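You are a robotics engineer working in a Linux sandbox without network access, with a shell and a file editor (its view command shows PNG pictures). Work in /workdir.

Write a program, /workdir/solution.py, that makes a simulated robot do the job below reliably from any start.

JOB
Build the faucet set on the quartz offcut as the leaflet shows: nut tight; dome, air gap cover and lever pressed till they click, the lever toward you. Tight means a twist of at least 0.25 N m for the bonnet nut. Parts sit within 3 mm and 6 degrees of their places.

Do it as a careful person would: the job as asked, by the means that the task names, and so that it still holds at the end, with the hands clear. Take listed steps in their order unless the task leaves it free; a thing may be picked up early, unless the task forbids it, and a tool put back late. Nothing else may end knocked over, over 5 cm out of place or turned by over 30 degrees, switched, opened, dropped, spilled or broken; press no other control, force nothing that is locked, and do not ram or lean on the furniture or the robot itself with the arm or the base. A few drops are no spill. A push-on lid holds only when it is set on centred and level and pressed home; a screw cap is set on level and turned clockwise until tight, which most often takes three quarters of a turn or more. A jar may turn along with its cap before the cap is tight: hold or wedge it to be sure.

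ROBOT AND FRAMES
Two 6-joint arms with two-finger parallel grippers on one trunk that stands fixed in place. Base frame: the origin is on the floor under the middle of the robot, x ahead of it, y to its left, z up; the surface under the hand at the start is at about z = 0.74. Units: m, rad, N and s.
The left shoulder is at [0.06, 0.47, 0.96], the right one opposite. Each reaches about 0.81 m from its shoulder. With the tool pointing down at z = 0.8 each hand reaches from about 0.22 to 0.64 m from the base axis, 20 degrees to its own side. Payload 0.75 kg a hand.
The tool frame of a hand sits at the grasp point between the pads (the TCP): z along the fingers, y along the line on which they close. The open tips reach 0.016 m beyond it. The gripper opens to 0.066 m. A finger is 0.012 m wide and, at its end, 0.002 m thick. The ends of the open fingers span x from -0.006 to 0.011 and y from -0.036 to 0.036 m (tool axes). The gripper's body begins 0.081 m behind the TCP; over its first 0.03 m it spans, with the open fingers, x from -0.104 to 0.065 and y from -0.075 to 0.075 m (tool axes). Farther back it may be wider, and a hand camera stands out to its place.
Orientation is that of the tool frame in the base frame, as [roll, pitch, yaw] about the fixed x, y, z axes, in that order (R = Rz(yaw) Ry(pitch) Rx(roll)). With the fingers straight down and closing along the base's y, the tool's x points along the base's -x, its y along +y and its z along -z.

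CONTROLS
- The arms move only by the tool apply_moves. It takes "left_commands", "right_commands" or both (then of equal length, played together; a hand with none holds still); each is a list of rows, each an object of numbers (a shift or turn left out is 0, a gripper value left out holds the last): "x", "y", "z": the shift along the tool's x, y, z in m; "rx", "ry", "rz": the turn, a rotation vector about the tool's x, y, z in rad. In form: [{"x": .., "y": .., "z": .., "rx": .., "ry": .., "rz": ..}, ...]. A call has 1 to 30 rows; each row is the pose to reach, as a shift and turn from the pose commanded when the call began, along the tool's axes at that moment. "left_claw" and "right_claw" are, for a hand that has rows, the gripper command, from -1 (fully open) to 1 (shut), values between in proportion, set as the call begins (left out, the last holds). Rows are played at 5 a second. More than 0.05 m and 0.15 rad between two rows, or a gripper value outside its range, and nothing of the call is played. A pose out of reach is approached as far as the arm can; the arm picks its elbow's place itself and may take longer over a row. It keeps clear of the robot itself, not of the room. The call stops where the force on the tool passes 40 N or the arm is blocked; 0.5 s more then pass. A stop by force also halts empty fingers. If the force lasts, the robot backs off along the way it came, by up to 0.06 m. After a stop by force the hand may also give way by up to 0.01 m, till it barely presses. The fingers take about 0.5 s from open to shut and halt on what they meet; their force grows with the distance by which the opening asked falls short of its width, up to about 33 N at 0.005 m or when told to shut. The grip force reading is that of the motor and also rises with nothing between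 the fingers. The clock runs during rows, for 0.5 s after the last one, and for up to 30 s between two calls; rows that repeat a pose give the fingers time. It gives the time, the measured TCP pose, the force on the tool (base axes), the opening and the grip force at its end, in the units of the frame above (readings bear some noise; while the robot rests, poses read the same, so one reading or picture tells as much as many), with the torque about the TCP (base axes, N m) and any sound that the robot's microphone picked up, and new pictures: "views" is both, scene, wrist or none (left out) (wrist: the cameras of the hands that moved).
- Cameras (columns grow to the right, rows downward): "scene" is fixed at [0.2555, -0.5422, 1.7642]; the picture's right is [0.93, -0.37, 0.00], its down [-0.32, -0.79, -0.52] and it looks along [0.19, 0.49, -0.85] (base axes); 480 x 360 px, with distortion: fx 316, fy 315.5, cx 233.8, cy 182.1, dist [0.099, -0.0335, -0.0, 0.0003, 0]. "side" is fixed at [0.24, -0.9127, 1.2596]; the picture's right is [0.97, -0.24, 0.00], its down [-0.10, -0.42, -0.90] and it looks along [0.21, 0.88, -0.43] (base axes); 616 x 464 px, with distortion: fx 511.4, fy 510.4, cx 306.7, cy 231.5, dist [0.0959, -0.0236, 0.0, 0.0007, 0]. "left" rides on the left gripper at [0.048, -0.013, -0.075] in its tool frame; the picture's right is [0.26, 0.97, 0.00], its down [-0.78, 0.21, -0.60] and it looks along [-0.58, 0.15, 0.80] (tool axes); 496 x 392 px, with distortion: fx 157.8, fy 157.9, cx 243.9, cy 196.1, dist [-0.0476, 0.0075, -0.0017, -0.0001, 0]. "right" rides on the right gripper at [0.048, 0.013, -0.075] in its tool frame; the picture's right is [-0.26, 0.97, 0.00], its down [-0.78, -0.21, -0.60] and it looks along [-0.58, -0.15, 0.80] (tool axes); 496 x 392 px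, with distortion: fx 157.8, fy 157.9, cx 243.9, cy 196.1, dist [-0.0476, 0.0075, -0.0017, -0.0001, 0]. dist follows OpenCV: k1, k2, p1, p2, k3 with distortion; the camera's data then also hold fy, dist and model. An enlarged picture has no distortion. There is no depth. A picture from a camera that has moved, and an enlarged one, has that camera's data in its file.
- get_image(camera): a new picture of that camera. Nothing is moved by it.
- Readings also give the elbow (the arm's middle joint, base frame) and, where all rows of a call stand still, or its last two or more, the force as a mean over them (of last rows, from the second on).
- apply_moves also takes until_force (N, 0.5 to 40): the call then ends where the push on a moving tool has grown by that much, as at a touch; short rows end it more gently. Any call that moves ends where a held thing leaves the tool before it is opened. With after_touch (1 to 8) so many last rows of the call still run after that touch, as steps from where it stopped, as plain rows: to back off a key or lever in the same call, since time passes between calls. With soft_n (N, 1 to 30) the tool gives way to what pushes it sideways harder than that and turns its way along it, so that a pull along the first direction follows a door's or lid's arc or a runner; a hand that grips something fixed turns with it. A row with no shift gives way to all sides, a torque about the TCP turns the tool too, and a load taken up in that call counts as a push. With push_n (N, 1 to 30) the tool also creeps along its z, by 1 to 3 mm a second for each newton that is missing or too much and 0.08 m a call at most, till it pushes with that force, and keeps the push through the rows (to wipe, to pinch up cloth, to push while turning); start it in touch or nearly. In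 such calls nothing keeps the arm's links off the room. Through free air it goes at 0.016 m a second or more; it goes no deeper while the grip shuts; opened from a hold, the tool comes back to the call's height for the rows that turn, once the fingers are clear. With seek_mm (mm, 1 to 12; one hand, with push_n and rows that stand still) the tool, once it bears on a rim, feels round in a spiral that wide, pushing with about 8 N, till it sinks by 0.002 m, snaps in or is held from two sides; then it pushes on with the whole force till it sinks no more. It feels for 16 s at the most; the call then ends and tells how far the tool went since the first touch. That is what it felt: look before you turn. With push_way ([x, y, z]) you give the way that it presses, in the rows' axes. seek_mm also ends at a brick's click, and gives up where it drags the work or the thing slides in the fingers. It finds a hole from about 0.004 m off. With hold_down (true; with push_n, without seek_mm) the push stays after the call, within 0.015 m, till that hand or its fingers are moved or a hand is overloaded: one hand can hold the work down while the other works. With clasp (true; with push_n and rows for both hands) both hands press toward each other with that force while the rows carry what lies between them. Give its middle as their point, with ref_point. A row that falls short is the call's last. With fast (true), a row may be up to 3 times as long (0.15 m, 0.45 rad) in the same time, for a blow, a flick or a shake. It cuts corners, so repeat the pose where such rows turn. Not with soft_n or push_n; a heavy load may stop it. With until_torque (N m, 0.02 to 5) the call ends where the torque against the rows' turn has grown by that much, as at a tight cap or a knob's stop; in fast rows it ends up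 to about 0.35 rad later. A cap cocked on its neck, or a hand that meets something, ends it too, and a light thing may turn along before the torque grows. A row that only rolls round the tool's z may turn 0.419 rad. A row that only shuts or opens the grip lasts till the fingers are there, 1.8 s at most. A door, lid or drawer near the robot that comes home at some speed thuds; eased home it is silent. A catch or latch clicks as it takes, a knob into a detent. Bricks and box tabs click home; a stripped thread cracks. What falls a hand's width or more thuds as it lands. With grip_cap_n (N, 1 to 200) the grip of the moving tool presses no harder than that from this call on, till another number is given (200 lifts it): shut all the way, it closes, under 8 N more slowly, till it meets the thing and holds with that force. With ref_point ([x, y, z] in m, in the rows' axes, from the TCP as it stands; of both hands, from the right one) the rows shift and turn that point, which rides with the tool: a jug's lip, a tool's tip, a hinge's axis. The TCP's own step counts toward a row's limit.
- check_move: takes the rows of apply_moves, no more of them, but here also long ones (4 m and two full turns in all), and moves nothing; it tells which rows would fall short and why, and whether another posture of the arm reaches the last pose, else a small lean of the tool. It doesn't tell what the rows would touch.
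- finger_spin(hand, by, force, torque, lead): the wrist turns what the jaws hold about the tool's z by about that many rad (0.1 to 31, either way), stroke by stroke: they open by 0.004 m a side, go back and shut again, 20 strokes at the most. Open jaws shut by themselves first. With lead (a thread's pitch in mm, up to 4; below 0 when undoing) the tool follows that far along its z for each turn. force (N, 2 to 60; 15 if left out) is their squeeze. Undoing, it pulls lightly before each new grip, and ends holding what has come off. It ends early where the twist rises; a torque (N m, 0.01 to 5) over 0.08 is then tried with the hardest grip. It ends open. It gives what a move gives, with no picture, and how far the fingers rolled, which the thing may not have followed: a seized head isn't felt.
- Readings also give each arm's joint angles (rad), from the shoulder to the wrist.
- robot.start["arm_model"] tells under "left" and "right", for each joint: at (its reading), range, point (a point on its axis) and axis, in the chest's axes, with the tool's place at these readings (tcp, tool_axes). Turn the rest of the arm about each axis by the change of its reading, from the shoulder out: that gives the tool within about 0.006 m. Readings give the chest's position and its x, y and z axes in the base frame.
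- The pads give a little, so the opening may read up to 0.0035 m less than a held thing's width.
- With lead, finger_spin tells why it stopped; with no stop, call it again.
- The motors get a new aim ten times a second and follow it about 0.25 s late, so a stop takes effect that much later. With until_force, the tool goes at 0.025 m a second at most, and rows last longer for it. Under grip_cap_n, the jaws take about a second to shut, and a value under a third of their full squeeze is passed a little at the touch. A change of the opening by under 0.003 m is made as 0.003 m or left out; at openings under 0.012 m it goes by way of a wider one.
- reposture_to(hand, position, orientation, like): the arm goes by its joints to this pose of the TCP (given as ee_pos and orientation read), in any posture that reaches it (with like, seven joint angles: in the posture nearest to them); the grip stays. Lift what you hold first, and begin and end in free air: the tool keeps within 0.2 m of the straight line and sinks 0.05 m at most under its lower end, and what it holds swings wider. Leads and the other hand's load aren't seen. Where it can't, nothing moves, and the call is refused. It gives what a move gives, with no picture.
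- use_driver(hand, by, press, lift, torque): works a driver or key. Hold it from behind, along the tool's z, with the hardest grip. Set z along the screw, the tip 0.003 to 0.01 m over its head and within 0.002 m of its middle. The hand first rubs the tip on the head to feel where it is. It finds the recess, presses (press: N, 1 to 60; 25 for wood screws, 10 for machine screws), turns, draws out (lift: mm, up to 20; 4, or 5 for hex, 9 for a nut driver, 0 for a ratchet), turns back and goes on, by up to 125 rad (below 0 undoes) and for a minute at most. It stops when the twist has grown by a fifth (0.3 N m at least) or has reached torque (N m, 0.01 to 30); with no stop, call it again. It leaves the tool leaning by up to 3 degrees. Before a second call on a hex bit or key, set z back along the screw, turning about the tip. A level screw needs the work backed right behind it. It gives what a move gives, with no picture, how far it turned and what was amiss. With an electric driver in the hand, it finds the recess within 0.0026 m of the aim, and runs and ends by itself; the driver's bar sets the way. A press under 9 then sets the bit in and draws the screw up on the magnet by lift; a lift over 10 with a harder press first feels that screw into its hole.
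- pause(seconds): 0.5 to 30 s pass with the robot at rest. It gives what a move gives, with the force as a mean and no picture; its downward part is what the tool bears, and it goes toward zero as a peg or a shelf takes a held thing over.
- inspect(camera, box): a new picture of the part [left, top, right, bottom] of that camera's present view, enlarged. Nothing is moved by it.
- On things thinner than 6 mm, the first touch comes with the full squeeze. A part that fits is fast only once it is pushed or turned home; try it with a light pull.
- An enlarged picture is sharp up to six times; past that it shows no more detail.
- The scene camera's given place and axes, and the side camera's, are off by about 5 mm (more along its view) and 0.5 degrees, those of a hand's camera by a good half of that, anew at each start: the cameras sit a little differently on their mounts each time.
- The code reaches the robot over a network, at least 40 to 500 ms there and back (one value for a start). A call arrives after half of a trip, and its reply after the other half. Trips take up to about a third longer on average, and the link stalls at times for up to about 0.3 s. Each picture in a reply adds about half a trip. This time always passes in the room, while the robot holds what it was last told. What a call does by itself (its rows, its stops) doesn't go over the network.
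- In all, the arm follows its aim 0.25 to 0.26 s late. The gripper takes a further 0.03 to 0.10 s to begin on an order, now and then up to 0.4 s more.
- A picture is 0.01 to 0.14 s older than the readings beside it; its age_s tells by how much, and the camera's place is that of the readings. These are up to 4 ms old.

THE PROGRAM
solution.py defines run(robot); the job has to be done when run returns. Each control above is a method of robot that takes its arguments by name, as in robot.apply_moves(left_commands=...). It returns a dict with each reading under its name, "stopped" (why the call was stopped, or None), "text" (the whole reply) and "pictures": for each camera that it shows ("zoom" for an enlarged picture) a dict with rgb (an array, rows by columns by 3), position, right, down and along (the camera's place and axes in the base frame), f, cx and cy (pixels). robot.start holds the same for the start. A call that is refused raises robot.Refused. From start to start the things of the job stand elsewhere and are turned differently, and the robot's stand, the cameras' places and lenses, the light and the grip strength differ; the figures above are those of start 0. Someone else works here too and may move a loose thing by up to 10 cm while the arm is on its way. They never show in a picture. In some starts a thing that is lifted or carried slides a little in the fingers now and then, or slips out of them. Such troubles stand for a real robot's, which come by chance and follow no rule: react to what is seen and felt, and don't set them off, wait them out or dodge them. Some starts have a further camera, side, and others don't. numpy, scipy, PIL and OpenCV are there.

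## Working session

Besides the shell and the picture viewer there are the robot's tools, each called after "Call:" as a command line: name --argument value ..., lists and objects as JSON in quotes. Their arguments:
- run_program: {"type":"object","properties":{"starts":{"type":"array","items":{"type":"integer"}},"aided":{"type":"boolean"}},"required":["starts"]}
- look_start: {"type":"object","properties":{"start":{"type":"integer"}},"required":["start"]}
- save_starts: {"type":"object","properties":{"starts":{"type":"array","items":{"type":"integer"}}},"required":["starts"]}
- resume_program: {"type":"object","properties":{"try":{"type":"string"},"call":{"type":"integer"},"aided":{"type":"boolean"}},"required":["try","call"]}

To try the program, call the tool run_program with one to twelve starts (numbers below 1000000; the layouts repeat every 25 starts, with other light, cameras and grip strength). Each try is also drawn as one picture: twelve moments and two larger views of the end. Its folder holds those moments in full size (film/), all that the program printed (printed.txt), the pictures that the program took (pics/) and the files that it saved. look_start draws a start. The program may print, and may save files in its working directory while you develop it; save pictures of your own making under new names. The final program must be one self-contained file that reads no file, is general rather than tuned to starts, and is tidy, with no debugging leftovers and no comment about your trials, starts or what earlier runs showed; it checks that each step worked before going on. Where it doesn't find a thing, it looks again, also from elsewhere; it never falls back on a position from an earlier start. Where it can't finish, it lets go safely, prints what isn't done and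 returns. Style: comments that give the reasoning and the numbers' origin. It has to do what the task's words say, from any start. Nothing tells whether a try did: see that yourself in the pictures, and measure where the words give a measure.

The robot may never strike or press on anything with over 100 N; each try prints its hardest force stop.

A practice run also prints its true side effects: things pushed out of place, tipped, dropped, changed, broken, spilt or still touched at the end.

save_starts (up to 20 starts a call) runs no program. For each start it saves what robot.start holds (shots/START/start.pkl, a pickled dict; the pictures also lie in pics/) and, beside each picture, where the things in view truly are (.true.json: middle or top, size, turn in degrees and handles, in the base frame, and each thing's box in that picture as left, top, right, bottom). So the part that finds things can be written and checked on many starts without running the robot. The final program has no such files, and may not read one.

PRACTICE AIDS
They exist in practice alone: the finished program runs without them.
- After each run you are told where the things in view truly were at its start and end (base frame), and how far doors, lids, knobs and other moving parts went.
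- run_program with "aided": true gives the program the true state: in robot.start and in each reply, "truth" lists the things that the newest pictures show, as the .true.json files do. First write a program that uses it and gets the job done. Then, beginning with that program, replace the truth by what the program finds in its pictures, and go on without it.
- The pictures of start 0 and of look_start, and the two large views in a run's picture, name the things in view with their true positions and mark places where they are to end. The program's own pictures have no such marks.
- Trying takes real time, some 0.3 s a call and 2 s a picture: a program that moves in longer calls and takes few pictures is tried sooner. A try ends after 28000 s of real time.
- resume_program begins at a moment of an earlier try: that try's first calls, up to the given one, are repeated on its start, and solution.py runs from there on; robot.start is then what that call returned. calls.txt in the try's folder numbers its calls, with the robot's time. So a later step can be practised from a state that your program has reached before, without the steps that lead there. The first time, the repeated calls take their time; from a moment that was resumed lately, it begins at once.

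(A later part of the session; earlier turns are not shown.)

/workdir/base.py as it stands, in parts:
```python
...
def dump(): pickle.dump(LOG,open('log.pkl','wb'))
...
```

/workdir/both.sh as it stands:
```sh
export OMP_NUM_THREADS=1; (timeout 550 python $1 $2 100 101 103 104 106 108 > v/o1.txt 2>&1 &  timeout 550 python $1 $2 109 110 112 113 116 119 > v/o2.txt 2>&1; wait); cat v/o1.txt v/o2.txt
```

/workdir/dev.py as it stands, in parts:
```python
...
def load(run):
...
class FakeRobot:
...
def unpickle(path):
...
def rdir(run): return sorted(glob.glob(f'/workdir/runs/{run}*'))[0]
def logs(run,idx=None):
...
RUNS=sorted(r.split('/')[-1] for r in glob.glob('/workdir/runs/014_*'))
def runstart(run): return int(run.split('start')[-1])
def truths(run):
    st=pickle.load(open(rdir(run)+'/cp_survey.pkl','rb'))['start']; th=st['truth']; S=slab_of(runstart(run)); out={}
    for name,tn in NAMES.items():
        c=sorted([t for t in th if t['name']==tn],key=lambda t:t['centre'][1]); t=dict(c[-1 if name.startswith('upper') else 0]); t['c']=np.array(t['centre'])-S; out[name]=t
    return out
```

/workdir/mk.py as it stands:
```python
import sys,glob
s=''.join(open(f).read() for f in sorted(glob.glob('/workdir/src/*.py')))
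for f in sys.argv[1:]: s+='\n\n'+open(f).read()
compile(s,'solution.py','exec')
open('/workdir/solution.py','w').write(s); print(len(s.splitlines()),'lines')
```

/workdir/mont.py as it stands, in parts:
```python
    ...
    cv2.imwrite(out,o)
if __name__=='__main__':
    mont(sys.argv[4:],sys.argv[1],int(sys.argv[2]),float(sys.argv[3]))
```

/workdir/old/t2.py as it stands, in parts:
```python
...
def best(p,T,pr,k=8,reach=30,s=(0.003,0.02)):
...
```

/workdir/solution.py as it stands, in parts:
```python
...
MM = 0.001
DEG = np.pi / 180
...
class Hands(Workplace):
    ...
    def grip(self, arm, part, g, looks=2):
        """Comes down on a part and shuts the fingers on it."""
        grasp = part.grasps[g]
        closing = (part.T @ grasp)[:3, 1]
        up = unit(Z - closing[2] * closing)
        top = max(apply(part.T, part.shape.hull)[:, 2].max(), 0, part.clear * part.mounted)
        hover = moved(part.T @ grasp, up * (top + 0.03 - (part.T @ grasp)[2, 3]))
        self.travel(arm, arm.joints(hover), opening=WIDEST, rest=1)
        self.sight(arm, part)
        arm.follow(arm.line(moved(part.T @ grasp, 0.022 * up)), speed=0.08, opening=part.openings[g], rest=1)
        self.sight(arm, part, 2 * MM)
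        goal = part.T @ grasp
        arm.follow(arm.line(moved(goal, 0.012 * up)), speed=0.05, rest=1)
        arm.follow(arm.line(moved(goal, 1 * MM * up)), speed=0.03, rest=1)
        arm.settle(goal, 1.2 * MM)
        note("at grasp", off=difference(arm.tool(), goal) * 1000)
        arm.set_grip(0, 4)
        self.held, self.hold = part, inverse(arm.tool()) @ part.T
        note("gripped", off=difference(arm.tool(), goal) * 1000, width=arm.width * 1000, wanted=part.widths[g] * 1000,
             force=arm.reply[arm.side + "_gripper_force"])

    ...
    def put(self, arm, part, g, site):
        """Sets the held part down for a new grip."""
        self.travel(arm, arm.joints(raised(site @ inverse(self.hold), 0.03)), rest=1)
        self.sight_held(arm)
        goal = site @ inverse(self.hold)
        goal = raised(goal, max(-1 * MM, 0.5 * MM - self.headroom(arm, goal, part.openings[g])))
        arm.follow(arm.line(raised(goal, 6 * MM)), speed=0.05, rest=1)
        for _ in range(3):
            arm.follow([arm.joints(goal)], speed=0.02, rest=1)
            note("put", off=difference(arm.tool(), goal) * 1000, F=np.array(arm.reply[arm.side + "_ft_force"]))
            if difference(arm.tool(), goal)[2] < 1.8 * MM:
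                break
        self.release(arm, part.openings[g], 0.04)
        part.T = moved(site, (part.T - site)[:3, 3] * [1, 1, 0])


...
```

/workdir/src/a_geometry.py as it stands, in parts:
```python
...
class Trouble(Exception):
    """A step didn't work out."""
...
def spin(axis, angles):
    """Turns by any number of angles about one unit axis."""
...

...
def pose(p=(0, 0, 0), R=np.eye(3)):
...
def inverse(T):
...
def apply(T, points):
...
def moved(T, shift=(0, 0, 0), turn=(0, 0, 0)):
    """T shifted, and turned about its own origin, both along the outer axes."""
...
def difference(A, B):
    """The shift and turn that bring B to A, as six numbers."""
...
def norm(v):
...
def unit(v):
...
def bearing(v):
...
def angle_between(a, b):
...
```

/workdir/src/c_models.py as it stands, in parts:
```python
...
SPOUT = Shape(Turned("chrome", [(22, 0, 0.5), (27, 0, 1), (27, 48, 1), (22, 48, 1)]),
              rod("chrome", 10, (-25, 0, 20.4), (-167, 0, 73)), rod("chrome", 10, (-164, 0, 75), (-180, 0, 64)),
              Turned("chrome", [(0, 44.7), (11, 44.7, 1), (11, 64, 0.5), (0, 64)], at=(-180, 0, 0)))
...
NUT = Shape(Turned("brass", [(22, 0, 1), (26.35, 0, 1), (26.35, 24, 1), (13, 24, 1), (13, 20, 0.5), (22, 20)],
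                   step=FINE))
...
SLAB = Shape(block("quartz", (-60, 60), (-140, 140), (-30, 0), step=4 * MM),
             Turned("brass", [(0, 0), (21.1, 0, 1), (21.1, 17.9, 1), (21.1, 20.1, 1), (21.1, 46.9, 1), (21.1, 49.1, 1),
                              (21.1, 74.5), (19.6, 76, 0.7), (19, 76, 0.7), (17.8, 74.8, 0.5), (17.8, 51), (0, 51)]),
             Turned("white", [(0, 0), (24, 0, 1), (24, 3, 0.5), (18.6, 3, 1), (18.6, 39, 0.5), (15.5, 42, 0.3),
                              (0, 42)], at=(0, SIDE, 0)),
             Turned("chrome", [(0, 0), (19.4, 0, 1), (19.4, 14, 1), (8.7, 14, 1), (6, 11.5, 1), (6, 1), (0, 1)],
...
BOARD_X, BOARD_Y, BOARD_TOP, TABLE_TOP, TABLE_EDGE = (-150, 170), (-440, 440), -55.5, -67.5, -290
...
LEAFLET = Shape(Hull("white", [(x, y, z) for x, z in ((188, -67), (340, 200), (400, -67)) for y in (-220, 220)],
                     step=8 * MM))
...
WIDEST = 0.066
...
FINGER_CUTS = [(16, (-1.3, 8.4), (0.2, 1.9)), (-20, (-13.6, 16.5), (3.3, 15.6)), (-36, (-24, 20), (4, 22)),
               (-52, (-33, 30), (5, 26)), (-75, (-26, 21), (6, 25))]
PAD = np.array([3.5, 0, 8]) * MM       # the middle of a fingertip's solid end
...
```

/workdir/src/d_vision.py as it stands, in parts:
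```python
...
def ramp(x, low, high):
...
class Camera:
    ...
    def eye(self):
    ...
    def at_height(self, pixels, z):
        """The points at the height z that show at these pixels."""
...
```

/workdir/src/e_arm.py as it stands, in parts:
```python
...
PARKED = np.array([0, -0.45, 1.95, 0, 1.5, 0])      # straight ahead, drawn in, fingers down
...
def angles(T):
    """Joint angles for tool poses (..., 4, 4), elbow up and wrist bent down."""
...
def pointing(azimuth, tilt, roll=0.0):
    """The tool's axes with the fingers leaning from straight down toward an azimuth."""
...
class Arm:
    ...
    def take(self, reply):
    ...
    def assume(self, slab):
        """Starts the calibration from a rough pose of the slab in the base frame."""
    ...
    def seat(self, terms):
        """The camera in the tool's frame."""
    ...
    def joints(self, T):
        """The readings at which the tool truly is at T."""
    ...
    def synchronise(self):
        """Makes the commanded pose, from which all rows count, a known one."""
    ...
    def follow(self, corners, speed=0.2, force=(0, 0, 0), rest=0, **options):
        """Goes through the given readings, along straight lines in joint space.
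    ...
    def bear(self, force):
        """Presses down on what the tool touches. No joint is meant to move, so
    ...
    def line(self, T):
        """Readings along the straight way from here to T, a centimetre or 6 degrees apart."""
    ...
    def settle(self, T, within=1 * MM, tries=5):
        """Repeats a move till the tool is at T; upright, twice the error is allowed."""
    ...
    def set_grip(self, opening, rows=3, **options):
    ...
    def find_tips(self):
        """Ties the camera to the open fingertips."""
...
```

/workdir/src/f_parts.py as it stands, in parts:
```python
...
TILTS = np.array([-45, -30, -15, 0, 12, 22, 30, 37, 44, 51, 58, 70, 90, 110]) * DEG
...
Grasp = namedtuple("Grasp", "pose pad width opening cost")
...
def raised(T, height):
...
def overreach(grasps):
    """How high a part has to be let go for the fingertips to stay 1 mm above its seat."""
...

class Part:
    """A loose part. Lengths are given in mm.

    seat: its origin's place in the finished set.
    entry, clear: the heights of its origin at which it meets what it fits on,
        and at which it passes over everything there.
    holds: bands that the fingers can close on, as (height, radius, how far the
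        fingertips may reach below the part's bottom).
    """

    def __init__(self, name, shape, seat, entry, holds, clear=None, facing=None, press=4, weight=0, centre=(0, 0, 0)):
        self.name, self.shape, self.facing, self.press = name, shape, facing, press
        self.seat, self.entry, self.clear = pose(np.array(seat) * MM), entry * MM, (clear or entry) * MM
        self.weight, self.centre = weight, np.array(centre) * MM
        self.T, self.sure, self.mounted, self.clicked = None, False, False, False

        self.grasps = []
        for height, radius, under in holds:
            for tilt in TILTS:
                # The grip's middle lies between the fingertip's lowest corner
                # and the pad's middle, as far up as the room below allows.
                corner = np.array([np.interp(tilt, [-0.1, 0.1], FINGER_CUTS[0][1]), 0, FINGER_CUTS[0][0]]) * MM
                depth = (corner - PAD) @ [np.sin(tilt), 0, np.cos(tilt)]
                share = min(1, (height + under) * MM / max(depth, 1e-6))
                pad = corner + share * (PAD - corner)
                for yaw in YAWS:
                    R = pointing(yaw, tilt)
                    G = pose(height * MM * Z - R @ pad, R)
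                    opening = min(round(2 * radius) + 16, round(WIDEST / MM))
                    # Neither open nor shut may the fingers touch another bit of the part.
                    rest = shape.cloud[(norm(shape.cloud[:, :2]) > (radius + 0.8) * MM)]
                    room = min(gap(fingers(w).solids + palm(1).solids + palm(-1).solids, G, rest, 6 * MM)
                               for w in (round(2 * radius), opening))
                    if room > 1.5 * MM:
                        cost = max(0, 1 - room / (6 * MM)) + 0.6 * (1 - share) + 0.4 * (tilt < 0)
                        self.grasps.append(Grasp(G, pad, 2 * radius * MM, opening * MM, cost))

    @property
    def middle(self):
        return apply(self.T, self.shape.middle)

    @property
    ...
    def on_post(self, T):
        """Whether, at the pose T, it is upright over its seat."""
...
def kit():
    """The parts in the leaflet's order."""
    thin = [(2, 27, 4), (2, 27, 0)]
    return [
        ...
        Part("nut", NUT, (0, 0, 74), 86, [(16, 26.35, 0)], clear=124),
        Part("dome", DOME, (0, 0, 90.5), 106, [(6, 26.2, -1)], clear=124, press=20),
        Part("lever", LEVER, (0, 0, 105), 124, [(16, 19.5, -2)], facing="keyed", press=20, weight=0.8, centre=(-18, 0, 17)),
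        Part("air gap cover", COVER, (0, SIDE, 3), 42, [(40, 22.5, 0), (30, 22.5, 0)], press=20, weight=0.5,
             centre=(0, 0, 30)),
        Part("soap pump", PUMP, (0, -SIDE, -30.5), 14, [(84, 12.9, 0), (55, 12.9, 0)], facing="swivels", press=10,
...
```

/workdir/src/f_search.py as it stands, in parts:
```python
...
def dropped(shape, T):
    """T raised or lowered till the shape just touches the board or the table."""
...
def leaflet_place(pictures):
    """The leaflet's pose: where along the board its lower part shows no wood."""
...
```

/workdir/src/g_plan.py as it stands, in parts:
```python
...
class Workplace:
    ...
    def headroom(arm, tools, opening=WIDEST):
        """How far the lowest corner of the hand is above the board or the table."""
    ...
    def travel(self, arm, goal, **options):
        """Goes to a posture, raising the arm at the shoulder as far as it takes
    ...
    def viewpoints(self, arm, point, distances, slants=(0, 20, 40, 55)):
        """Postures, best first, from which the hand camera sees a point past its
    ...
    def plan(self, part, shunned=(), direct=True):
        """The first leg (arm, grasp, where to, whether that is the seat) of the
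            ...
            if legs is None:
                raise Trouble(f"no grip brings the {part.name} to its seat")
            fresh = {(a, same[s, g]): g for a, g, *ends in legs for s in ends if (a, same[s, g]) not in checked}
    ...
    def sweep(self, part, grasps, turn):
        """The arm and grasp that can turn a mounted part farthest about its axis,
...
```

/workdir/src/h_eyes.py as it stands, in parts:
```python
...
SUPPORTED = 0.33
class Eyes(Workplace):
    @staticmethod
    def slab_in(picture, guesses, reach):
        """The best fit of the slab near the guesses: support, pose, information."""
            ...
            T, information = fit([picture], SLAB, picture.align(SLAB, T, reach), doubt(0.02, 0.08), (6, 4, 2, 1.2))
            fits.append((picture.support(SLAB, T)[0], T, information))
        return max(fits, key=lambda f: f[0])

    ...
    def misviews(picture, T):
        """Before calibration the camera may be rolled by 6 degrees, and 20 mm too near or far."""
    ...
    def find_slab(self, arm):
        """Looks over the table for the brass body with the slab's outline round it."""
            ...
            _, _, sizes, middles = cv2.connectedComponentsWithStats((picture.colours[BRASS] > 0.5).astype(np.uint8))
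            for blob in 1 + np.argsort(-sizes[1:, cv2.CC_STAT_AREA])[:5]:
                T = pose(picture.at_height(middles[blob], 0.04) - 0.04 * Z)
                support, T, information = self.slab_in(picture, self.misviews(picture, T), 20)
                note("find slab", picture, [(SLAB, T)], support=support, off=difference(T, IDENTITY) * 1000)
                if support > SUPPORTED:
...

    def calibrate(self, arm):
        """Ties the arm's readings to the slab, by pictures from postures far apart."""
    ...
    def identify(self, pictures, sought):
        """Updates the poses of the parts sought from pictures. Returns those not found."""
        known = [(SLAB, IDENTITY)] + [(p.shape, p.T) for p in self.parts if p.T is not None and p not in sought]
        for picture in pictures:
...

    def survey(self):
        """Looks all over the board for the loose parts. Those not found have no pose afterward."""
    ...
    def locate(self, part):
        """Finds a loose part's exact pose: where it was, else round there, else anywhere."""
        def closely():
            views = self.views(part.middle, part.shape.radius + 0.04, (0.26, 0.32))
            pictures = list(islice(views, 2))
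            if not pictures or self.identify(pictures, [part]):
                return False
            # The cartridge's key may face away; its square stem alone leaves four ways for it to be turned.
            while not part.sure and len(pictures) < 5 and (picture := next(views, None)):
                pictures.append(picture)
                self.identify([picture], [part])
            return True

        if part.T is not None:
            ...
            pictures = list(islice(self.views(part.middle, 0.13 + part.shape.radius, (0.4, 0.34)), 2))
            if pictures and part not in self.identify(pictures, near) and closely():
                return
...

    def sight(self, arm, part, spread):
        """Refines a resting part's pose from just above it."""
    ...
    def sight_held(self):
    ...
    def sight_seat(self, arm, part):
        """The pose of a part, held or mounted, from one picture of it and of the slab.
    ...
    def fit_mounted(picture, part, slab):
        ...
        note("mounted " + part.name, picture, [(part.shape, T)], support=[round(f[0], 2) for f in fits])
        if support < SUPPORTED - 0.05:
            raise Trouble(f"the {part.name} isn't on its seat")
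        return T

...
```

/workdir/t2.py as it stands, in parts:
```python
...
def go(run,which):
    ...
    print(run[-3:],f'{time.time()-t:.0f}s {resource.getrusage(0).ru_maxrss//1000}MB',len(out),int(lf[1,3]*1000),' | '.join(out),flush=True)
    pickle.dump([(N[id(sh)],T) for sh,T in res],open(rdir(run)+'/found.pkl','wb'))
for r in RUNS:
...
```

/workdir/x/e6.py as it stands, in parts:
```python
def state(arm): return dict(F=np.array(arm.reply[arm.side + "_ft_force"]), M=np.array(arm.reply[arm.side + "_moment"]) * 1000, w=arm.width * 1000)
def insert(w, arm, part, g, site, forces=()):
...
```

```bash
cd /workdir; python - <<'E'
def sub(path, old, new):
    s=open(path).read(); assert s.count(old)==1,(path,old,s.count(old)); open(path,'w').write(s.replace(old,new))
h='src/h_eyes.py'
sub(h,'''            pictures = list(islice(views, 2))
            if not pictures or self.identify(pictures, [part]):
                return False
            # The cartridge's key may face away; its square stem alone leaves four ways for it to be turned.
            while not part.sure and len(pictures) < 5 and (picture := next(views, None)):
                pictures.append(picture)
                self.identify([picture], [part])
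            return True
''','''            if self.identify(list(islice(views, 2)), [part]):
                return False
            # The cartridge's key may face away, and its square stem leaves four ways for it to be turned.
            for _ in range(3):
                if not part.sure:
                    self.identify(list(islice(views, 1)), [part])
            return True
''')
sub(h,'if pictures and part not in self.identify','if part not in self.identify')
sub(h,'''        known = [(SLAB, IDENTITY)] + [(p.shape''','''        if not pictures:
            return sought
        known = [(SLAB, IDENTITY)] + [(p.shape''')
sub(h,'''    @staticmethod
    def fit_mounted(''','''    def view_seat(self, part):
        """Measures a mounted part from the side, where its height shows best."""
        point = apply(part.seat, part.shape.middle * Z)
        for arm in sorted(self.arms, key=lambda arm: arm.parked):
            for q in islice(self.viewpoints(arm, point, (0.19, 0.23), (40, 55)), 1):
                self.travel(arm, q, opening=WIDEST)
                part.T = self.sight_seat(arm, part)
                return
        raise Trouble(f"no camera gets near the {part.name}")

    @staticmethod
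    def fit_mounted(''')
sub(h,'''        if support < SUPPORTED - 0.05:
''','''        if support < SUPPORTED - 0.05:
            part.mounted = False
''')
p='src/f_parts.py'
sub(p,'''        self.T, self.sure, self.mounted, self.clicked = None, False, False, False
''','''        self.T, self.sure, self.mounted, self.clicked = None, False, False, False
        self.pressing = pressing and [tip_grasp(pressing[0] * MM * Z, pointing(yaw, tilt * DEG), pressing[1] * MM)
                                      for yaw in YAWS for tilt in (22, 30, 37)]
''')
sub(p,'''facing=None, press=4, weight=0, centre=(0, 0, 0)):''','''facing=None, press=4, pressing=None, weight=0,
                 centre=(0, 0, 0)):''')
sub(p,'''    holds: bands that the fingers can close on, as (height, radius, how far the
        fingertips may reach below the part's bottom).
''','''    holds: bands that the fingers can close on, as (height, radius, how far the
        fingertips may reach below the part's bottom).
    facing: "keyed" if it goes on one way round only, "swivels" if it can be
        turned afterward; a round part has none.
    press: the push (N) that the hand gives it before letting go.
    pressing: for a part that clicks, its top's height and the opening with
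        which both fingertips land on that top.
    weight, centre: about what it weighs (N), and where.
''')
sub(p,'''class Part:''','''def tip_grasp(point, R, opening):
    """The fingertips' lower corners either side of a point."""
    corner = np.array([FINGER_CUTS[0][1][1], 0, FINGER_CUTS[0][0]]) * MM
    return Grasp(pose(point - R @ corner, R), corner, opening, opening, 0)


class Part:''')
sub(p,'''                        self.grasps.append(Grasp(G, pad, 2 * radius * MM, opening * MM, cost))
''','''                        self.grasps.append(Grasp(G, pad, 2 * radius * MM, opening * MM, cost))
        # What it is turned by, once mounted: the spout by the far end of its tube.
        self.handles = self.grasps if shape is not SPOUT else [
            Grasp(pose(np.array([-150, 0, 65]) * MM - R @ PAD, R), PAD, 20 * MM, 44 * MM, 0)
            for yaw in (0, np.pi) for R in pointing(yaw, TILTS[(TILTS >= 0) & (TILTS < 1)])]
''')
sub(p,'clear=124, press=20),','clear=124, press=24, pressing=(14, 33)),')
sub(p,'''facing="keyed", press=20, weight=0.8, centre=(-18, 0, 17)),''','''facing="keyed", press=24, pressing=(24.6, 16),
             weight=0.8, centre=(-18, 0, 17)),''')
sub(p,'''press=20, weight=0.5,
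             centre=(0, 0, 30)),''','''press=24, pressing=(52, 16),
             weight=0.5, centre=(0, 0, 30)),''')
E
cat > src/i_hands.py <<'E'


# ----------------------------------------------------------------------------
# Handling the parts
# ----------------------------------------------------------------------------

NUT_GRIP = 14
NUT_HOME = 67.5 * MM


class Hands(Eyes):
    @staticmethod
    def upward(tool):
        """The way up along which fingers leave a part without rubbing on it."""
        return unit(Z - tool[2, 1] * tool[:3, 1])

    def rise(self, arm, height, **options):
        arm.follow(arm.line(moved(arm.tool(), height * self.upward(arm.tool()))), speed=0.06, rest=1, **options)

    def approach(self, arm, part, grasp, short=0.0):
        """Comes down on a part with open fingers, looking at it twice on the way."""
        def over(height):
            tool = part.T @ grasp.pose
            return moved(tool, height * self.upward(tool))

        top = max(apply(part.T, part.shape.hull)[:, 2].max(), 0, part.clear * part.on_post(part.T))
        self.travel(arm, arm.joints(over(top + 0.03 - over(0)[2, 3])), opening=WIDEST)
        self.sight(arm, part, 4 * MM)
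        arm.follow(arm.line(over(0.022)), speed=0.08, opening=grasp.opening, rest=1)
        self.sight(arm, part, 2 * MM)
        arm.follow(arm.line(over(0.012)), speed=0.05, rest=1)
        arm.follow(arm.line(over(short + MM)), speed=0.03, rest=1)
        arm.settle(over(short), 1.2 * MM)
        note("at grasp", off=difference(arm.tool(), over(short)) * 1000)

    @staticmethod
    def check_grip(arm, part, grasp):
        # The pads give by up to 3.5 mm.
        if not -6 * MM < arm.width - grasp.width < 3 * MM:
            raise Trouble(f"the {part.name} isn't properly between the fingers")

    def shut(self, arm, part, grasp, force=200):
        arm.set_grip(0, 4 if force == 200 else 6, grip_cap_n=force)
        note("gripped", width=arm.width * 1000, wanted=grasp.width * 1000, force=arm.reply[arm.side + "_gripper_force"])
        self.check_grip(arm, part, grasp)

    def pick(self, arm, part, grasp):
        self.approach(arm, part, grasp)
        self.shut(arm, part, grasp)
        self.held, self.hold, self.grasp, self.holder = part, inverse(arm.tool()) @ part.T, grasp, arm
        arm.follow(arm.line(raised(arm.tool(), part.lift)), speed=0.05, rest=1)

    def release(self, rise):
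        arm, part = self.holder, self.held
        part.T, self.held = arm.tool() @ self.hold, None
        arm.set_grip(self.grasp.opening, 2)
        self.rise(arm, rise)

    def put(self, site):
        """Sets the held part down for a new grip."""
        arm, part = self.holder, self.held
        self.travel(arm, arm.joints(raised(site @ inverse(self.hold), 0.03)))
        self.sight_held()
        goal = site @ inverse(self.hold)
        goal = raised(goal, max(-1 * MM, 0.5 * MM - self.headroom(arm, goal, self.grasp.opening)))
        arm.follow(arm.line(raised(goal, 6 * MM)), speed=0.05, rest=1)
        for _ in range(3):
            arm.follow([arm.joints(goal)], speed=0.02, rest=1)
            note("put", off=difference(arm.tool(), goal) * 1000)
            if difference(arm.tool(), goal)[2] < 1.8 * MM:
                break
        self.release(0.04)
        part.T = moved(site, (part.T - site)[:3, 3] * [1, 1, 0])

    def insert(self, site):
        """Lowers the held part over its post, presses it and lets go."""
        arm, part, planned, clicks = self.holder, self.held, self.hold, self.holder.clicks

        def at(z, shift=(0, 0, 0), turn=0):
            return moved(raised(site, z - site[2, 3]), shift, turn * Z) @ inverse(self.hold)

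        def height():
            return (arm.tool() @ self.hold)[2, 3]

        def look():
            self.sight_seat(arm, part)
            if angle_between(self.hold[:3, 2], planned[:3, 2]) > 12 * DEG or norm((self.hold - planned)[:3, 3]) > 8 * MM:
                raise Trouble(f"the {part.name} has shifted in the fingers")

        self.travel(arm, arm.joints(at(part.clear + 12 * MM)))
        look()
        if part.clear > part.entry:
            arm.settle(at(part.clear + 6 * MM), 2 * MM, 3)
            arm.follow(arm.line(at(part.entry + 8 * MM)), speed=0.04, rest=1)
            look()
        ok = arm.settle(at(part.entry + 5 * MM), 1 * MM, 4)
        note("settled", ok=ok, off=difference(arm.tool(), at(part.entry + 5 * MM)) * 1000)

        # The arm is soft (about 3 mm a newton), so a part that catches is pushed only lightly.
        drop = overreach(inverse(self.hold))
        bottom, entered, stalls = site[2, 3] + drop, part.entry - 8 * MM, 0
        rest = np.linspace(entered, bottom + (MM if drop else -2 * MM), 2 + int((entered - bottom) / 0.012))
        for z in np.r_[part.entry, part.entry - 4 * MM, rest]:
            arm.follow([arm.joints(at(z))], speed=0.03, rest=1)
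            note("down", z=z * 1000, off=difference(arm.tool(), at(z)) * 1000, F=np.array(arm.reply[arm.side + "_ft_force"]))
            if z == entered:
                # A part that has caught on one side swings in the fingers instead of stopping them.
                hold = self.hold
                look()
                self.hold = hold
            while height() > max(z + 3.5 * MM, bottom + 5 * MM):
                stalls += 1
                if stalls > 3:
                    raise Trouble(f"the {part.name} jams")
                look()
                here = height()
                arm.settle(at(here + 3 * MM), 1 * MM, 3)
                # Feels for the way in along a circle, a keyed part turning to and fro as well.
                circle = [at(here - MM, 0.8 * MM * stalls * spin(Z, phase)[0], (part.facing == "keyed") * 3 * DEG * stalls * np.sin(phase))
                          for phase in np.arange(9) * np.pi / 4]
                arm.follow(arm.joints(np.array([at(here - MM)] + circle)), speed=0.02, force=-2 * stalls * Z)
                arm.follow([arm.joints(at(min(z, height())))], speed=0.03, rest=1)
                note("wiggled", stalls=stalls, before=here * 1000, after=height() * 1000)
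        if not drop:
            self.bear_down(arm, np.linspace(0, part.press, 2 + part.press // 7)[1:], clicks)
        part.clicked, part.mounted = arm.clicks > clicks, True
        self.release(max(0.03, part.clear + 0.02 - arm.tool()[2, 3]))

    @staticmethod
    def bear_down(arm, forces, clicks):
        """Presses ever harder till there is a click, and eases off again."""
        for force in forces:
            if arm.clicks == clicks and not arm.reply["stopped"]:
                arm.bear(force)
                note("press", N=force, z=arm.tool()[2, 3] * 1000, F=np.array(arm.reply[arm.side + "_ft_force"]), w=arm.width * 1000)
        arm.bear(0)

    def press(self, part):
        """Presses on a part's top with the fingertips, harder than a pinch can."""
        arm, grasp, _ = self.sweep(part, part.pressing, 0)
        clicks = arm.clicks
        self.approach(arm, part, grasp, 5 * MM)
        arm.follow([arm.joints(raised(part.T @ grasp.pose, -2 * MM))], speed=0.02, rest=1)
        self.bear_down(arm, (8, 16, 24, 30, 36, 50), clicks)
        part.clicked |= arm.clicks > clicks
        self.rise(arm, 0.03)

    @staticmethod
    def arc(arm, part, grasp, start, end):
        """Readings along the way of a grasp as the part turns about its axis."""
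        turns = np.linspace(start, end, 2 + int(abs(end - start) / (8 * DEG)))[1:]
        return arm.joints(part.T @ pose(R=spin(Z, turns)) @ grasp.pose)

    def tighten(self, nut):
        """Screws the nut down by strokes round its axis."""
        arm, grasp, turn = self.sweep(nut, nut.handles, -150 * DEG)
        note("sweep", arm=arm.side, turn=turn / DEG, tilt=np.arccos(-grasp.pose[2, 2]) / DEG)
        yaw, extra = bearing(nut.T[:3, 0]), 0
        self.approach(arm, nut, grasp)
        for stroke in range(30):
            z = self.sight_seat(arm, nut)[2, 3]
            nut.T = pose(z * Z, spin(Z, yaw))
            arm.settle(nut.T @ grasp.pose, 1.5 * MM, 3)
            self.shut(arm, nut, grasp, NUT_GRIP)
            twists = []
            for a, b in zip(np.linspace(0, turn, 4), np.linspace(0, turn, 4)[1:]):
                arm.follow(self.arc(arm, nut, grasp, a, b), speed=0.13, force=-3 * Z, rest=1, may_stop=True)
                twists.append((arm.reply[arm.side + "_moment"][2], round((angles(arm.aim) - arm.q)[5] * 10.4, 2)))
            note("stroke", k=stroke, z=z * 1000, twists=twists, off=difference(arm.tool(), nut.T @ pose(R=spin(Z, turn)) @ grasp.pose) * 1000)
            arm.follow([arm.q], opening=WIDEST, rest=1)
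            extra += z < 68.5 * MM and twists[-1][0] > 0.35 or z < 66.5 * MM
            if extra == 3:
                break
            arm.follow(self.arc(arm, nut, grasp, turn, 0), rest=1)
        self.rise(arm, 0.06)

    def swivel(self, part):
        """Turns a mounted part till its front faces the robot."""
        for _ in range(5):
            if abs(bearing(part.T[:3, 0])) < 2.5 * DEG:
                return
            arm, grasp, turn = self.sweep(part, part.handles, -bearing(part.T[:3, 0]))
            note("swivel", arm=arm.side, turn=turn / DEG)
            self.approach(arm, part, grasp)
            self.shut(arm, part, grasp, 12)
            arm.follow(self.arc(arm, part, grasp, 0, turn), speed=0.08, rest=1)
            part.T = part.T @ pose(R=spin(Z, turn))
            arm.settle(part.T @ grasp.pose, 1.5 * MM, 3)
            arm.set_grip(grasp.opening, 2)
            self.rise(arm, 0.03)
            self.view_seat(part)
        raise Trouble(f"the {part.name} doesn't stay turned toward the robot")

    def fasten(self, part):
        """Finishes a part that is on its post, and checks that it is home."""
        self.view_seat(part)
        if part.shape is NUT:
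            self.tighten(part)
            self.view_seat(part)
        elif part.pressing and not part.clicked:
            self.press(part)
            self.view_seat(part)
        if part.T[2, 3] > part.seat[2, 3] + 2 * MM or part.T[2, 2] < np.cos(5 * DEG) or (part.pressing and not part.clicked):
            part.mounted = part.clicked
            if not part.clicked:
                raise Trouble(f"the {part.name} isn't home")
        part.T = pose(np.r_[part.seat[:2, 3], part.T[2, 3]], spin(Z, bearing(part.T[:3, 0])))
        if part.facing == "swivels":
            self.swivel(part)

    def recover(self):
        """Takes all force off, and lifts the hands clear of what they were at."""
        for arm in self.arms:
            if not arm.parked:
                arm.synchronise()
                part, rise = self.held if arm is self.holder else None, 0.04
                if part:
                    part.T = arm.tool() @ self.hold
                    if arm.width > self.grasp.width / 2:
                        rise = part.lift if part.on_post(part.T) else 0.01
                    else:
                        self.held, part.mounted = None, part.on_post(part.T)
                        part.T = part.T if part.mounted else dropped(part.shape, part.T)
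                elif arm.grip == 0 and arm.width > 2 * MM:
                    arm.set_grip(min(arm.width + 0.014, WIDEST), may_stop=True)
                self.rise(arm, rise, may_stop=True)

    def mount(self, part):
        """Brings a part to its seat and fastens it, starting over after any trouble."""
        shunned, tries, troubles = [], 0, 0
        while True:
            try:
                if not self.held and not part.mounted:
                    if part.T is None or not part.on_post(part.T):
                        self.locate(part)
                    arm, grasp, _, _ = self.plan(part, shunned, part.sure)
                    shunned.append((arm, part.T @ grasp.pose))
                    self.pick(arm, part, grasp)
                    tries = 0
                if self.held:
                    self.sight_held()
                    # A grip that has failed twice, or on a cartridge whose key wasn't seen, is given up.
                    _, _, site, final = self.plan(part, direct=part.sure and tries < 2)
                    if not final:
                        self.put(site)
                        if len(shunned) > 10:
                            raise Trouble(f"no grip brings the {part.name} to its seat")
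                        continue
                    tries += 1
                    self.insert(site)
                return self.fasten(part)
            except (Trouble, self.robot.Refused) as trouble:
                note("TROUBLE", what=trouble)
                self.recover()
                troubles += 1
                if troubles == 8:
                    raise

    def prepare(self):
        """Calibrates both arms and finds the parts."""
        left, right = self.arms
        for arm in self.arms:
            arm.assume(pose([0.55, 0, 0.74 - TABLE_TOP * MM]))
            arm.synchronise()
            arm.find_tips()
        self.find_slab(right)
        self.calibrate(right)
        left.assume(right.root @ inverse(right.base))
        self.calibrate(left)
        self.survey()

    def park(self):
        for arm in self.arms:
            if not arm.parked:
                self.travel(arm, PARKED, may_stop=True)
E
cat > x/dbg.py <<'E'
import pickle, time, os, resource
np.set_printoptions(precision=1, suppress=True, linewidth=200)
LOG = []
CALLS = [0]
SHAPES = {id(v): k for k, v in list(globals().items()) if isinstance(v, Shape)}
def fmt(v):
    if isinstance(v, (float, np.floating)): return f"{v:.2f}"
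    if isinstance(v, tuple): return "(" + " ".join(fmt(x) for x in v) + ")"
    if isinstance(v, list): return "[" + " ".join(fmt(x) for x in v) + "]"
    return str(v)
def note(tag, picture=None, items=(), **values):
    if picture is not None:
        tag = f"#{len(LOG)} " + tag
        def name(sh): return SHAPES.get(id(sh)) or ("fingers", round(sh.solids[0].corners[:, 1].min() * 2000 - 0.4))
        d = dict(tag=tag, jpg=cv2.imencode(".png", picture.rgb)[1], f=picture.f, cx=picture.centre[0], cy=picture.centre[1], position=picture.eye.copy(),
                        right=picture.T[:3, 0].copy(), down=picture.T[:3, 1].copy(), along=picture.T[:3, 2].copy(), q=getattr(picture, "q", None),
                        scene=[(name(sh), T) for sh, T in picture.scene], items=[(name(sh), T) for sh, T in items])
        with open("log.pkl", "ab") as f: pickle.dump(d, f)
        LOG.append(None)
    print(f"[{CALLS[0]}] {tag}", *(f"{k}={fmt(v)}" for k, v in values.items()), file=OUT, flush=True)
OUT = open("notes.txt", "a")
class Spy:
    def __init__(s, robot): s.robot, s.start, s.Refused, s.last = robot, robot.start, robot.Refused, robot.start
    def __getattr__(s, name):
        def call(**kw):
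            t = time.time(); r = getattr(s.robot, name)(**kw); CALLS[0] += 1
            if "clock" in r: s.last = r
            keep = {k: v for k, v in r.items() if k not in ("pictures",)}
            with open("calls.pkl", "ab") as f: pickle.dump((CALLS[0], name, kw, keep, time.time() - t), f)
            if r.get("stopped") or r.get("heard"): note("   ->", stopped=r.get("stopped"), heard=r.get("heard"))
            return r
        return call
def checkpoint(w, name):
    st = dict(arms=[{k: v for k, v in a.__dict__.items() if k not in ("robot", "palm", "reply", "lens")} for a in w.arms],
              parts=[{k: v for k, v in p.__dict__.items() if k in ("T", "mounted", "sure", "clicked")} for p in w.parts],
              leaflet=[T for _, T in w.leaflet], calls=CALLS[0])
    if not os.path.exists("start.pkl"): pickle.dump(w.robot.start, open("start.pkl", "wb"))
    pickle.dump(st, open(f"cp_{name}.pkl", "wb"))
    note("CHECKPOINT " + name, clock=w.robot.last["clock"], cpu=time.process_time(), MB=resource.getrusage(0).ru_maxrss // 1000)
def restore(cls, robot, run, name):
    st = pickle.load(open(f"/workdir/runs/{run}/cp_{name}.pkl", "rb")); spy = Spy(robot); now = robot.start
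    spy.start = pickle.load(open(f"/workdir/runs/{run}/start.pkl", "rb")); w = cls(spy)
    for a, d in zip(w.arms, st["arms"]):
        a.__dict__.update(d)
        if a.side + "_ee_pos" in now: a.take(now)
    for p, d in zip(w.parts, st["parts"]): p.__dict__.update(d)
    w.leaflet = [(LEAFLET, T) for T in st["leaflet"]]; CALLS[0] = st["calls"]
    return w
E
cat > x/r8.py <<'E'
def run(robot):
    global NUT_GRIP
    n = int(os.getcwd().split("start")[-1]); w = Hands(Spy(robot))
    which, NUT_GRIP = {125: ((4, 5, 6, 7), 8), 126: ((4, 5, 6, 7), 14), 129: ((4, 5, 6, 7), 22), 133: ((4, 5, 6, 7), 200)}.get(n, ((0, 1, 2, 3, 8, 9), 0))
    w.prepare(); checkpoint(w, "ready")
    for k in which:
        try: w.mount(w.parts[k])
        except Trouble as t: print("gave up", k, t); break
        checkpoint(w, f"done{k}")
    w.park()
E
python mk.py x/dbg.py x/r8.py
cat > t.py <<'E'
from dev import *
# slab acquisition offline, and planner timing
class A: pass
for run in RUNS:
    L=unpickle(rdir(run)+'/log.pkl'); idx=[k for k,d in enumerate(L) if 'acquire right' in d['tag']]
    picture=logs(run,idx)[idx[0]]; t=time.time(); out=[]
    _, _, sizes, middles = cv2.connectedComponentsWithStats((picture.colours[BRASS] > 0.5).astype(np.uint8))
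    for blob in 1 + np.argsort(-sizes[1:, cv2.CC_STAT_AREA])[:3]:
        T = pose(picture.at_height(middles[blob], 0.04) - 0.04 * Z)
        support, T, information = Eyes.slab_in(picture, Eyes.misviews(picture, T), 20)
        out.append(f"{sizes[blob,4]} {support:.2f} {(difference(T,picture.items[0][1])*1000).round()}")
    print(run[-3:],f'{time.time()-t:.0f}s',' | '.join(out),flush=True)
E
timeout 550 python t.py
```

```text
1985 lines
100 2s 1479 0.42 [ 12.  -8.  -4. -31. -33.   1.] | 36 0.15 [310. 248.  10.  57. 349.  45.] | 25 0.19 [339. 264.  -2. -49. 271.   0.]
101 2s 1800 0.43 [ -9.   5.  -4.  34.  35. -37.] | 82 0.78 [ 761. -221.   93.   -0.  115.   -5.] | 40 0.17 [372. 384.   6. 127.  -9. 156.]
103 1s 1587 0.45 [  6. -13.  -7. -31.  -9. -13.] | 82 0.58 [1065. -394.   46.  -17.  -22.  -16.] | 46 0.72 [ 1021.  -327.    72.   -50. -1191.    -4.]
104 2s 1686 0.43 [-14.  -1.  -4.   7.  30.  18.] | 361 0.45 [ 868. -378.   69.  -20. -220.    1.] | 33 0.18 [378. 335. -37. 281. 173. 107.]
106 2s 2354 0.26 [ -96. -157.  -16.  119. -139.  134.] | 1243 0.45 [ 26.  -1.   5. -20. -92.  -2.] | 24 0.20 [358. 286.  26.  -9. 216.  45.]
108 2s 1455 0.43 [  8.  11.   8.  36. -29. -22.] | 113 0.19 [349. 368.  63.   9. 123.  45.] | 58 0.15 [ 352.  254.   41.  -51. -119. -129.]
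109 2s 2180 0.44 [  2.  -3.  -1. -12.   4.   6.] | 323 0.19 [339. 346.  32.  25.  28.  37.] | 115 0.19 [403. 512. -19.  15. 119.  64.]
110 2s 1830 0.16 [ 820.  591.   48.   10.   76. -204.] | 1555 0.44 [ -1.   2.  -3.  17.  22. -12.] | 687 0.48 [ 771. -393.   39.    4.  275.  -68.]
112 2s 1354 0.44 [  1.   0.  -3.  12.  19. -26.] | 120 0.37 [ 754. -387.   42.   28.  248.   90.] | 87 0.37 [ 756. -387.   41.   28.  246.   81.]
113 2s 1578 0.46 [  3. -10. -13. -35.   8.  -5.] | 84 0.16 [333. 238.  20.  55.  60.  89.] | 69 0.14 [303. 215.  18.  -5. -54.  61.]
116 2s 2261 0.42 [-11.   0.  -3.  23.  27.  -5.] | 77 0.28 [ 859. -355.    3.   63.  329.   78.] | 29 0.19 [ 218. -105.  -34.   -5.  128.  -30.]
119 2s 1525 0.43 [  6.  -9.  -8. -37. -22.  -2.] | 181 0.18 [328. 245.  36. -28. 152.  44.] | 105 0.66 [1070. -366.   53.  -30.   11.    8.]
```

```bash
cd /workdir; python - <<'E'
def sub(path, old, new):
    s=open(path).read(); assert s.count(old)==1,(path,old,s.count(old)); open(path,'w').write(s.replace(old,new))
h='src/h_eyes.py'
sub(h,'''            fits.append((picture.support(SLAB, T)[0], T, information))
        return''','''            support, count = picture.support(SLAB, T)
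            fits.append((support * ramp(count, 0, 300), T, information))       # a mere corner proves nothing
        return''')
sub(h,'''            for blob in 1 + np.argsort(-sizes[1:, cv2.CC_STAT_AREA])[:5]:
                T = pose(picture.at_height(middles[blob], 0.04) - 0.04 * Z)
                support, T, information = self.slab_in(picture, self.misviews(picture, T), 20)
''','''            places = picture.at_height(middles[1 + np.argsort(-sizes[1:, cv2.CC_STAT_AREA])], 0.04) - 0.04 * Z
            for place in places[norm(places) < 0.25][:4]:
                support, T, information = self.slab_in(picture, self.misviews(picture, pose(place)), 20)
''')
E
cat > t3.py <<'E'
from dev import *
import resource
def fake(run):
    st=pickle.load(open(rdir(run)+'/cp_survey.pkl','rb')); r=FakeRobot(0); r.start=st['start']; w=Hands(r)
    for a,d in zip(w.arms,st['arms']): a.__dict__.update(d)
    found=pickle.load(open(rdir(run)+'/found.pkl','rb')); left=list(w.parts)
    for n,T in found:
        sh=[p.shape for p in w.parts if p.name==n][0]; p=[p for p in left if p.shape is sh][0]; p.T=T; left.remove(p)
    L=logs(run); pics=[p for p in L.values() if 'survey' in p.tag]
    w.leaflet=[(LEAFLET,leaflet_place(pics))]
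    return w
import dev
LEGS=[]
def note(tag,picture=None,items=(),**v):
    if 'plan' in tag: LEGS.append(v['legs'])
dev.note=note
if __name__=='__main__':
  for run in RUNS:
    if str(runstart(run)) not in sys.argv[1:]: continue
    w=fake(run); print(run)
    for p in w.parts:
        t=time.time(); s=''
        try:
          for leg in range(4):
            arm,grasp,site,final=w.plan(p); first=LEGS[-1]
            w.held,w.hold,w.grasp,w.holder=p,inverse(grasp.pose),grasp,arm; arm.q=arm.joints(raised(p.T@grasp.pose,p.lift))
            _,_,site,final=w.plan(p); w.held=None; p.T=site
            if leg==0 and (len(first)>1 or first[0][5]+first[0][6]>2.2 or first[0][4]!=0 and p.facing): s+=str(first).replace('np.float64','')
            if final: break
          p.mounted=True
          if p.shape is NUT: p.T=raised(p.T,-0.007); a,g,turn=w.sweep(p,p.handles,-150*DEG); s+=f' sweep {a.side} {turn/DEG:.0f} tilt {np.arccos(-g.pose[2,2])/DEG:.0f}'
          if p.pressing: a,g,turn=w.sweep(p,p.pressing,0)
          if p.facing=='swivels':
            y=bearing(p.T[:3,0]); a,g,turn=w.sweep(p,p.handles,-y or 0.2); p.T=p.seat
            if abs(turn+y)>0.01 and y: s+=f' swivel {y/DEG:.0f} {turn/DEG:.0f}'
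        except Trouble as e: s+=f' TROUBLE {e}'; w.held=None; p.T=p.seat; p.mounted=True
        if s or leg: print(f'  {p.name} legs={leg+1} {time.time()-t:.0f}s',s,flush=True)
    print('  MB',resource.getrusage(0).ru_maxrss//1000)
E
bash both.sh t3.py 2>&1 | cut -c1-260
```

```text
014_start100
  spout legs=1 2s [('left', 47, 44, [0.0, 0.0], -119, (1.1), (2.2))] TROUBLE no hand can turn the spout
  nut legs=1 1s  sweep right -97 tilt 44
  lever legs=1 1s [('right', 33, 29, [0.0, 0.0], 0, (1.2), (1.6))]
  air gap cover legs=2 10s [('right', 30, 29, [-205.0, 80.0], -14, (0.1), (0.2)), ('left', 21, 21, [0.0, 95.0], -59, (0.1), (0.4))]
  soap pump legs=1 3s [('right', 23, 70, [0.0, -95.0], 105, (0.4), (3.1))]
  MB 394
014_start101
  base ring legs=1 0s [('right', 58, 58, [0.0, 0.0], 135, (1.8), (0.6))]
  lower bearing ring legs=2 2s [('left', 9, 11, [-205.0, 120.0], -165, (0.9), (0.1)), ('right', 21, 21, [0.0, 0.0], -165, (0.2), (0.3))]
  spout legs=2 2s [('left', 31, 26, [-228.0, 33.0], -105, (0.8), (0.4)), ('right', 46, 44, [0.0, 0.0], 0, (0.6), (0.7))]
  upper bearing ring legs=2 2s [('left', 13, 11, [-205.0, 120.0], -165, (0.9), (0.1)), ('right', 29, 29, [0.0, 0.0], -165, (0.2), (0.2))]
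  nut legs=1 1s  sweep right -116 tilt 44
  lever legs=2 1s [('right', 21, 21, [-195.0, -237.0], -75, (0.7), (0.8)), ('right', 29, 29, [0.0, 0.0], 0, (1.0), (1.0))]
  air gap cover legs=1 3s  TROUBLE no hand can turn the air gap cover
  soap pump legs=2 5s [('right', 15, 12, [-233.0, -204.0], 180, (0.5), (0.1)), ('right', 105, 37, [0.0, -95.0], 0, (1.7), (0.3))]
  MB 398
014_start103
  spout legs=1 1s  TROUBLE no grip brings the spout to its seat
  nut legs=1 1s  sweep right -97 tilt 44
  lever legs=2 1s [('right', 25, 21, [-110.0, -317.0], -105, (1.0), (0.8)), ('right', 37, 37, [0.0, 0.0], 0, (1.2), (1.2))]
  air gap cover legs=2 8s [('right', 11, 11, [-205.0, 80.0], -75, (0.0), (0.1)), ('left', 21, 21, [0.0, 95.0], -135, (0.1), (0.4))]
  soap pump legs=1 2s [('right', 28, 70, [0.0, -95.0], 90, (0.6), (3.0))]
  MB 414
014_start104
  spout legs=1 1s [('left', 44, 44, [0.0, 0.0], -119, (0.6), (2.2))] TROUBLE no hand can turn the spout
  cartridge legs=2 6s [('right', 34, 58, [-204.0, -81.0], -29, (0.4), (0.4)), ('right', 37, 37, [0.0, 0.0], 0, (0.4), (0.4))]
  nut legs=1 1s  sweep right -97 tilt 44
  lever legs=1 1s [('right', 38, 37, [0.0, 0.0], 0, (1.5), (1.3))]
  air gap cover legs=2 8s [('right', 12, 11, [-205.0, 80.0], 45, (0.0), (0.0)), ('left', 21, 21, [0.0, 95.0], -14, (0.1), (0.4))]
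  soap pump legs=1 1s  TROUBLE no grip brings the soap pump to its seat
  MB 414
014_start106
  spout legs=1 2s [('left', 36, 37, [0.0, 0.0], -119, (0.6), (2.2))] TROUBLE no hand can turn the spout
  cartridge legs=2 5s [('right', 36, 51, [-203.0, -120.0], 0, (0.3), (0.3)), ('left', 29, 29, [0.0, 0.0], 0, (0.4), (0.4))]
  nut legs=1 1s  sweep left -116 tilt 44
  lever legs=2 1s [('right', 23, 21, [-186.0, -114.0], -59, (0.8), (0.8)), ('left', 37, 37, [0.0, 0.0], 0, (2.6), (1.6))]
  air gap cover legs=2 8s [('right', 0, 0, [-205.0, -80.0], -150, (0.0), (0.0)), ('left', 11, 11, [0.0, 95.0], -135, (0.0), (0.4))]
  soap pump legs=2 6s [('right', 18, 12, [-169.0, -118.0], -105, (0.1), (0.1)), ('right', 27, 70, [0.0, -95.0], 90, (0.1), (2.9))]
  MB 414
014_start108
  spout legs=1 2s [('left', 46, 37, [0.0, 0.0], 29, (2.1), (1.7))]
  nut legs=1 1s  sweep right -97 tilt 44
  dome legs=1 0s  TROUBLE no grip brings the dome to its seat
  lever legs=1 1s [('right', 30, 29, [0.0, 0.0], 0, (1.1), (1.4))]
  air gap cover legs=2 8s [('right', 12, 11, [-205.0, 80.0], 75, (0.0), (0.0)), ('left', 21, 21, [0.0, 95.0], 14, (0.1), (0.4))]
  soap pump legs=2 5s [('right', 9, 18, [-128.0, -324.0], 180, (0.1), (0.1)), ('right', 27, 70, [0.0, -95.0], 90, (0.1), (3.0))]
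  MB 414
014_start109
  lower bearing ring legs=2 3s [('left', 8, 11, [-205.0, 120.0], -90, (0.8), (0.1)), ('right', 11, 11, [0.0, 0.0], -165, (0.1), (0.2))]
  spout legs=2 5s [('left', 31, 31, [-205.0, 170.0], 90, (13.5), (14.1)), ('right', 26, 21, [0.0, 0.0], 0, (0.8), (0.5))]
  upper bearing ring legs=1 1s [('left', 57, 58, [0.0, 0.0], 0, (1.6), (1.1))]
  nut legs=1 1s  sweep right -145 tilt 37
  soap pump legs=1 3s [('right', 4, 90, [0.0, -95.0], 180, (0.1), (5.4))]
  MB 392
014_start110
  nut legs=1 1s  sweep right -97 tilt 44
  lever legs=1 0s [('right', 30, 29, [0.0, 0.0], 0, (1.1), (1.6))]
  air gap cover legs=2 7s [('right', 41, 51, [-205.0, 80.0], 14, (0.2), (0.3)), ('left', 21, 21, [0.0, 95.0], -45, (0.1), (0.4))]
  soap pump legs=1 2s [('right', 23, 70, [0.0, -95.0], 90, (0.1), (3.0))]
  MB 411
014_start112
  spout legs=1 2s [('left', 42, 37, [0.0, 0.0], -119, (1.4), (2.2))] TROUBLE no hand can turn the spout
  nut legs=1 1s  sweep left -116 tilt 44
  lever legs=2 1s [('right', 29, 29, [-186.0, -114.0], -59, (1.1), (1.1)), ('left', 37, 37, [0.0, 0.0], 0, (2.7), (1.7))]
  air gap cover legs=2 8s [('right', 1, 0, [-205.0, -80.0], 150, (0.0), (0.0)), ('left', 11, 11, [0.0, 95.0], -165, (0.0), (0.4))]
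  soap pump legs=1 2s [('right', 35, 58, [0.0, -95.0], 90, (1.0), (3.3))]
  MB 411
014_start113
  spout legs=1 1s  TROUBLE no grip brings the spout to its seat
  nut legs=1 1s  sweep right -92 tilt 44
  lever legs=1 1s [('right', 36, 37, [0.0, 0.0], 0, (1.7), (1.4))]
  air gap cover legs=1 1s  TROUBLE no grip brings the air gap cover to its seat
  MB 411
014_start116
  lower bearing ring legs=2 2s [('left', 1, 0, [-205.0, 120.0], -165, (0.8), (0.1)), ('right', 11, 11, [0.0, 0.0], -165, (0.1), (0.2))]
  spout legs=2 3s [('left', 42, 46, [-205.0, 30.0], -90, (1.0), (0.6)), ('right', 26, 21, [0.0, 0.0], 0, (0.4), (0.5))]
  upper bearing ring legs=1 2s [('left', 57, 58, [0.0, 0.0], 29, (1.7), (1.3))]
  nut legs=1 1s  sweep right -145 tilt 37
  lever legs=1 0s  TROUBLE no grip brings the lever to its seat
  soap pump legs=1 3s [('right', 2, 90, [0.0, -95.0], 180, (0.1), (5.4))]
  MB 411
014_start119
  spout legs=1 1s [('left', 41, 37, [0.0, 0.0], -135, (1.8), (2.4))] TROUBLE no hand can turn the spout
  cartridge legs=2 8s [('right', 44, 44, [-205.0, -78.0], 90, (0.5), (0.5)), ('right', 37, 37, [0.0, 0.0], 0, (0.4), (0.4))]
  nut legs=1 1s  sweep right -97 tilt 44
  lever legs=2 1s [('right', 21, 21, [-110.0, -317.0], -105, (0.8), (0.8)), ('right', 37, 37, [0.0, 0.0], 0, (1.2), (1.2))]
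  air gap cover legs=2 8s [('right', 11, 11, [-205.0, 80.0], -165, (0.0), (0.1)), ('left', 21, 21, [0.0, 95.0], -119, (0.1), (0.4))]
  soap pump legs=1 3s [('right', 21, 70, [0.0, -95.0], 105, (0.2), (3.1))]
  MB 412
```

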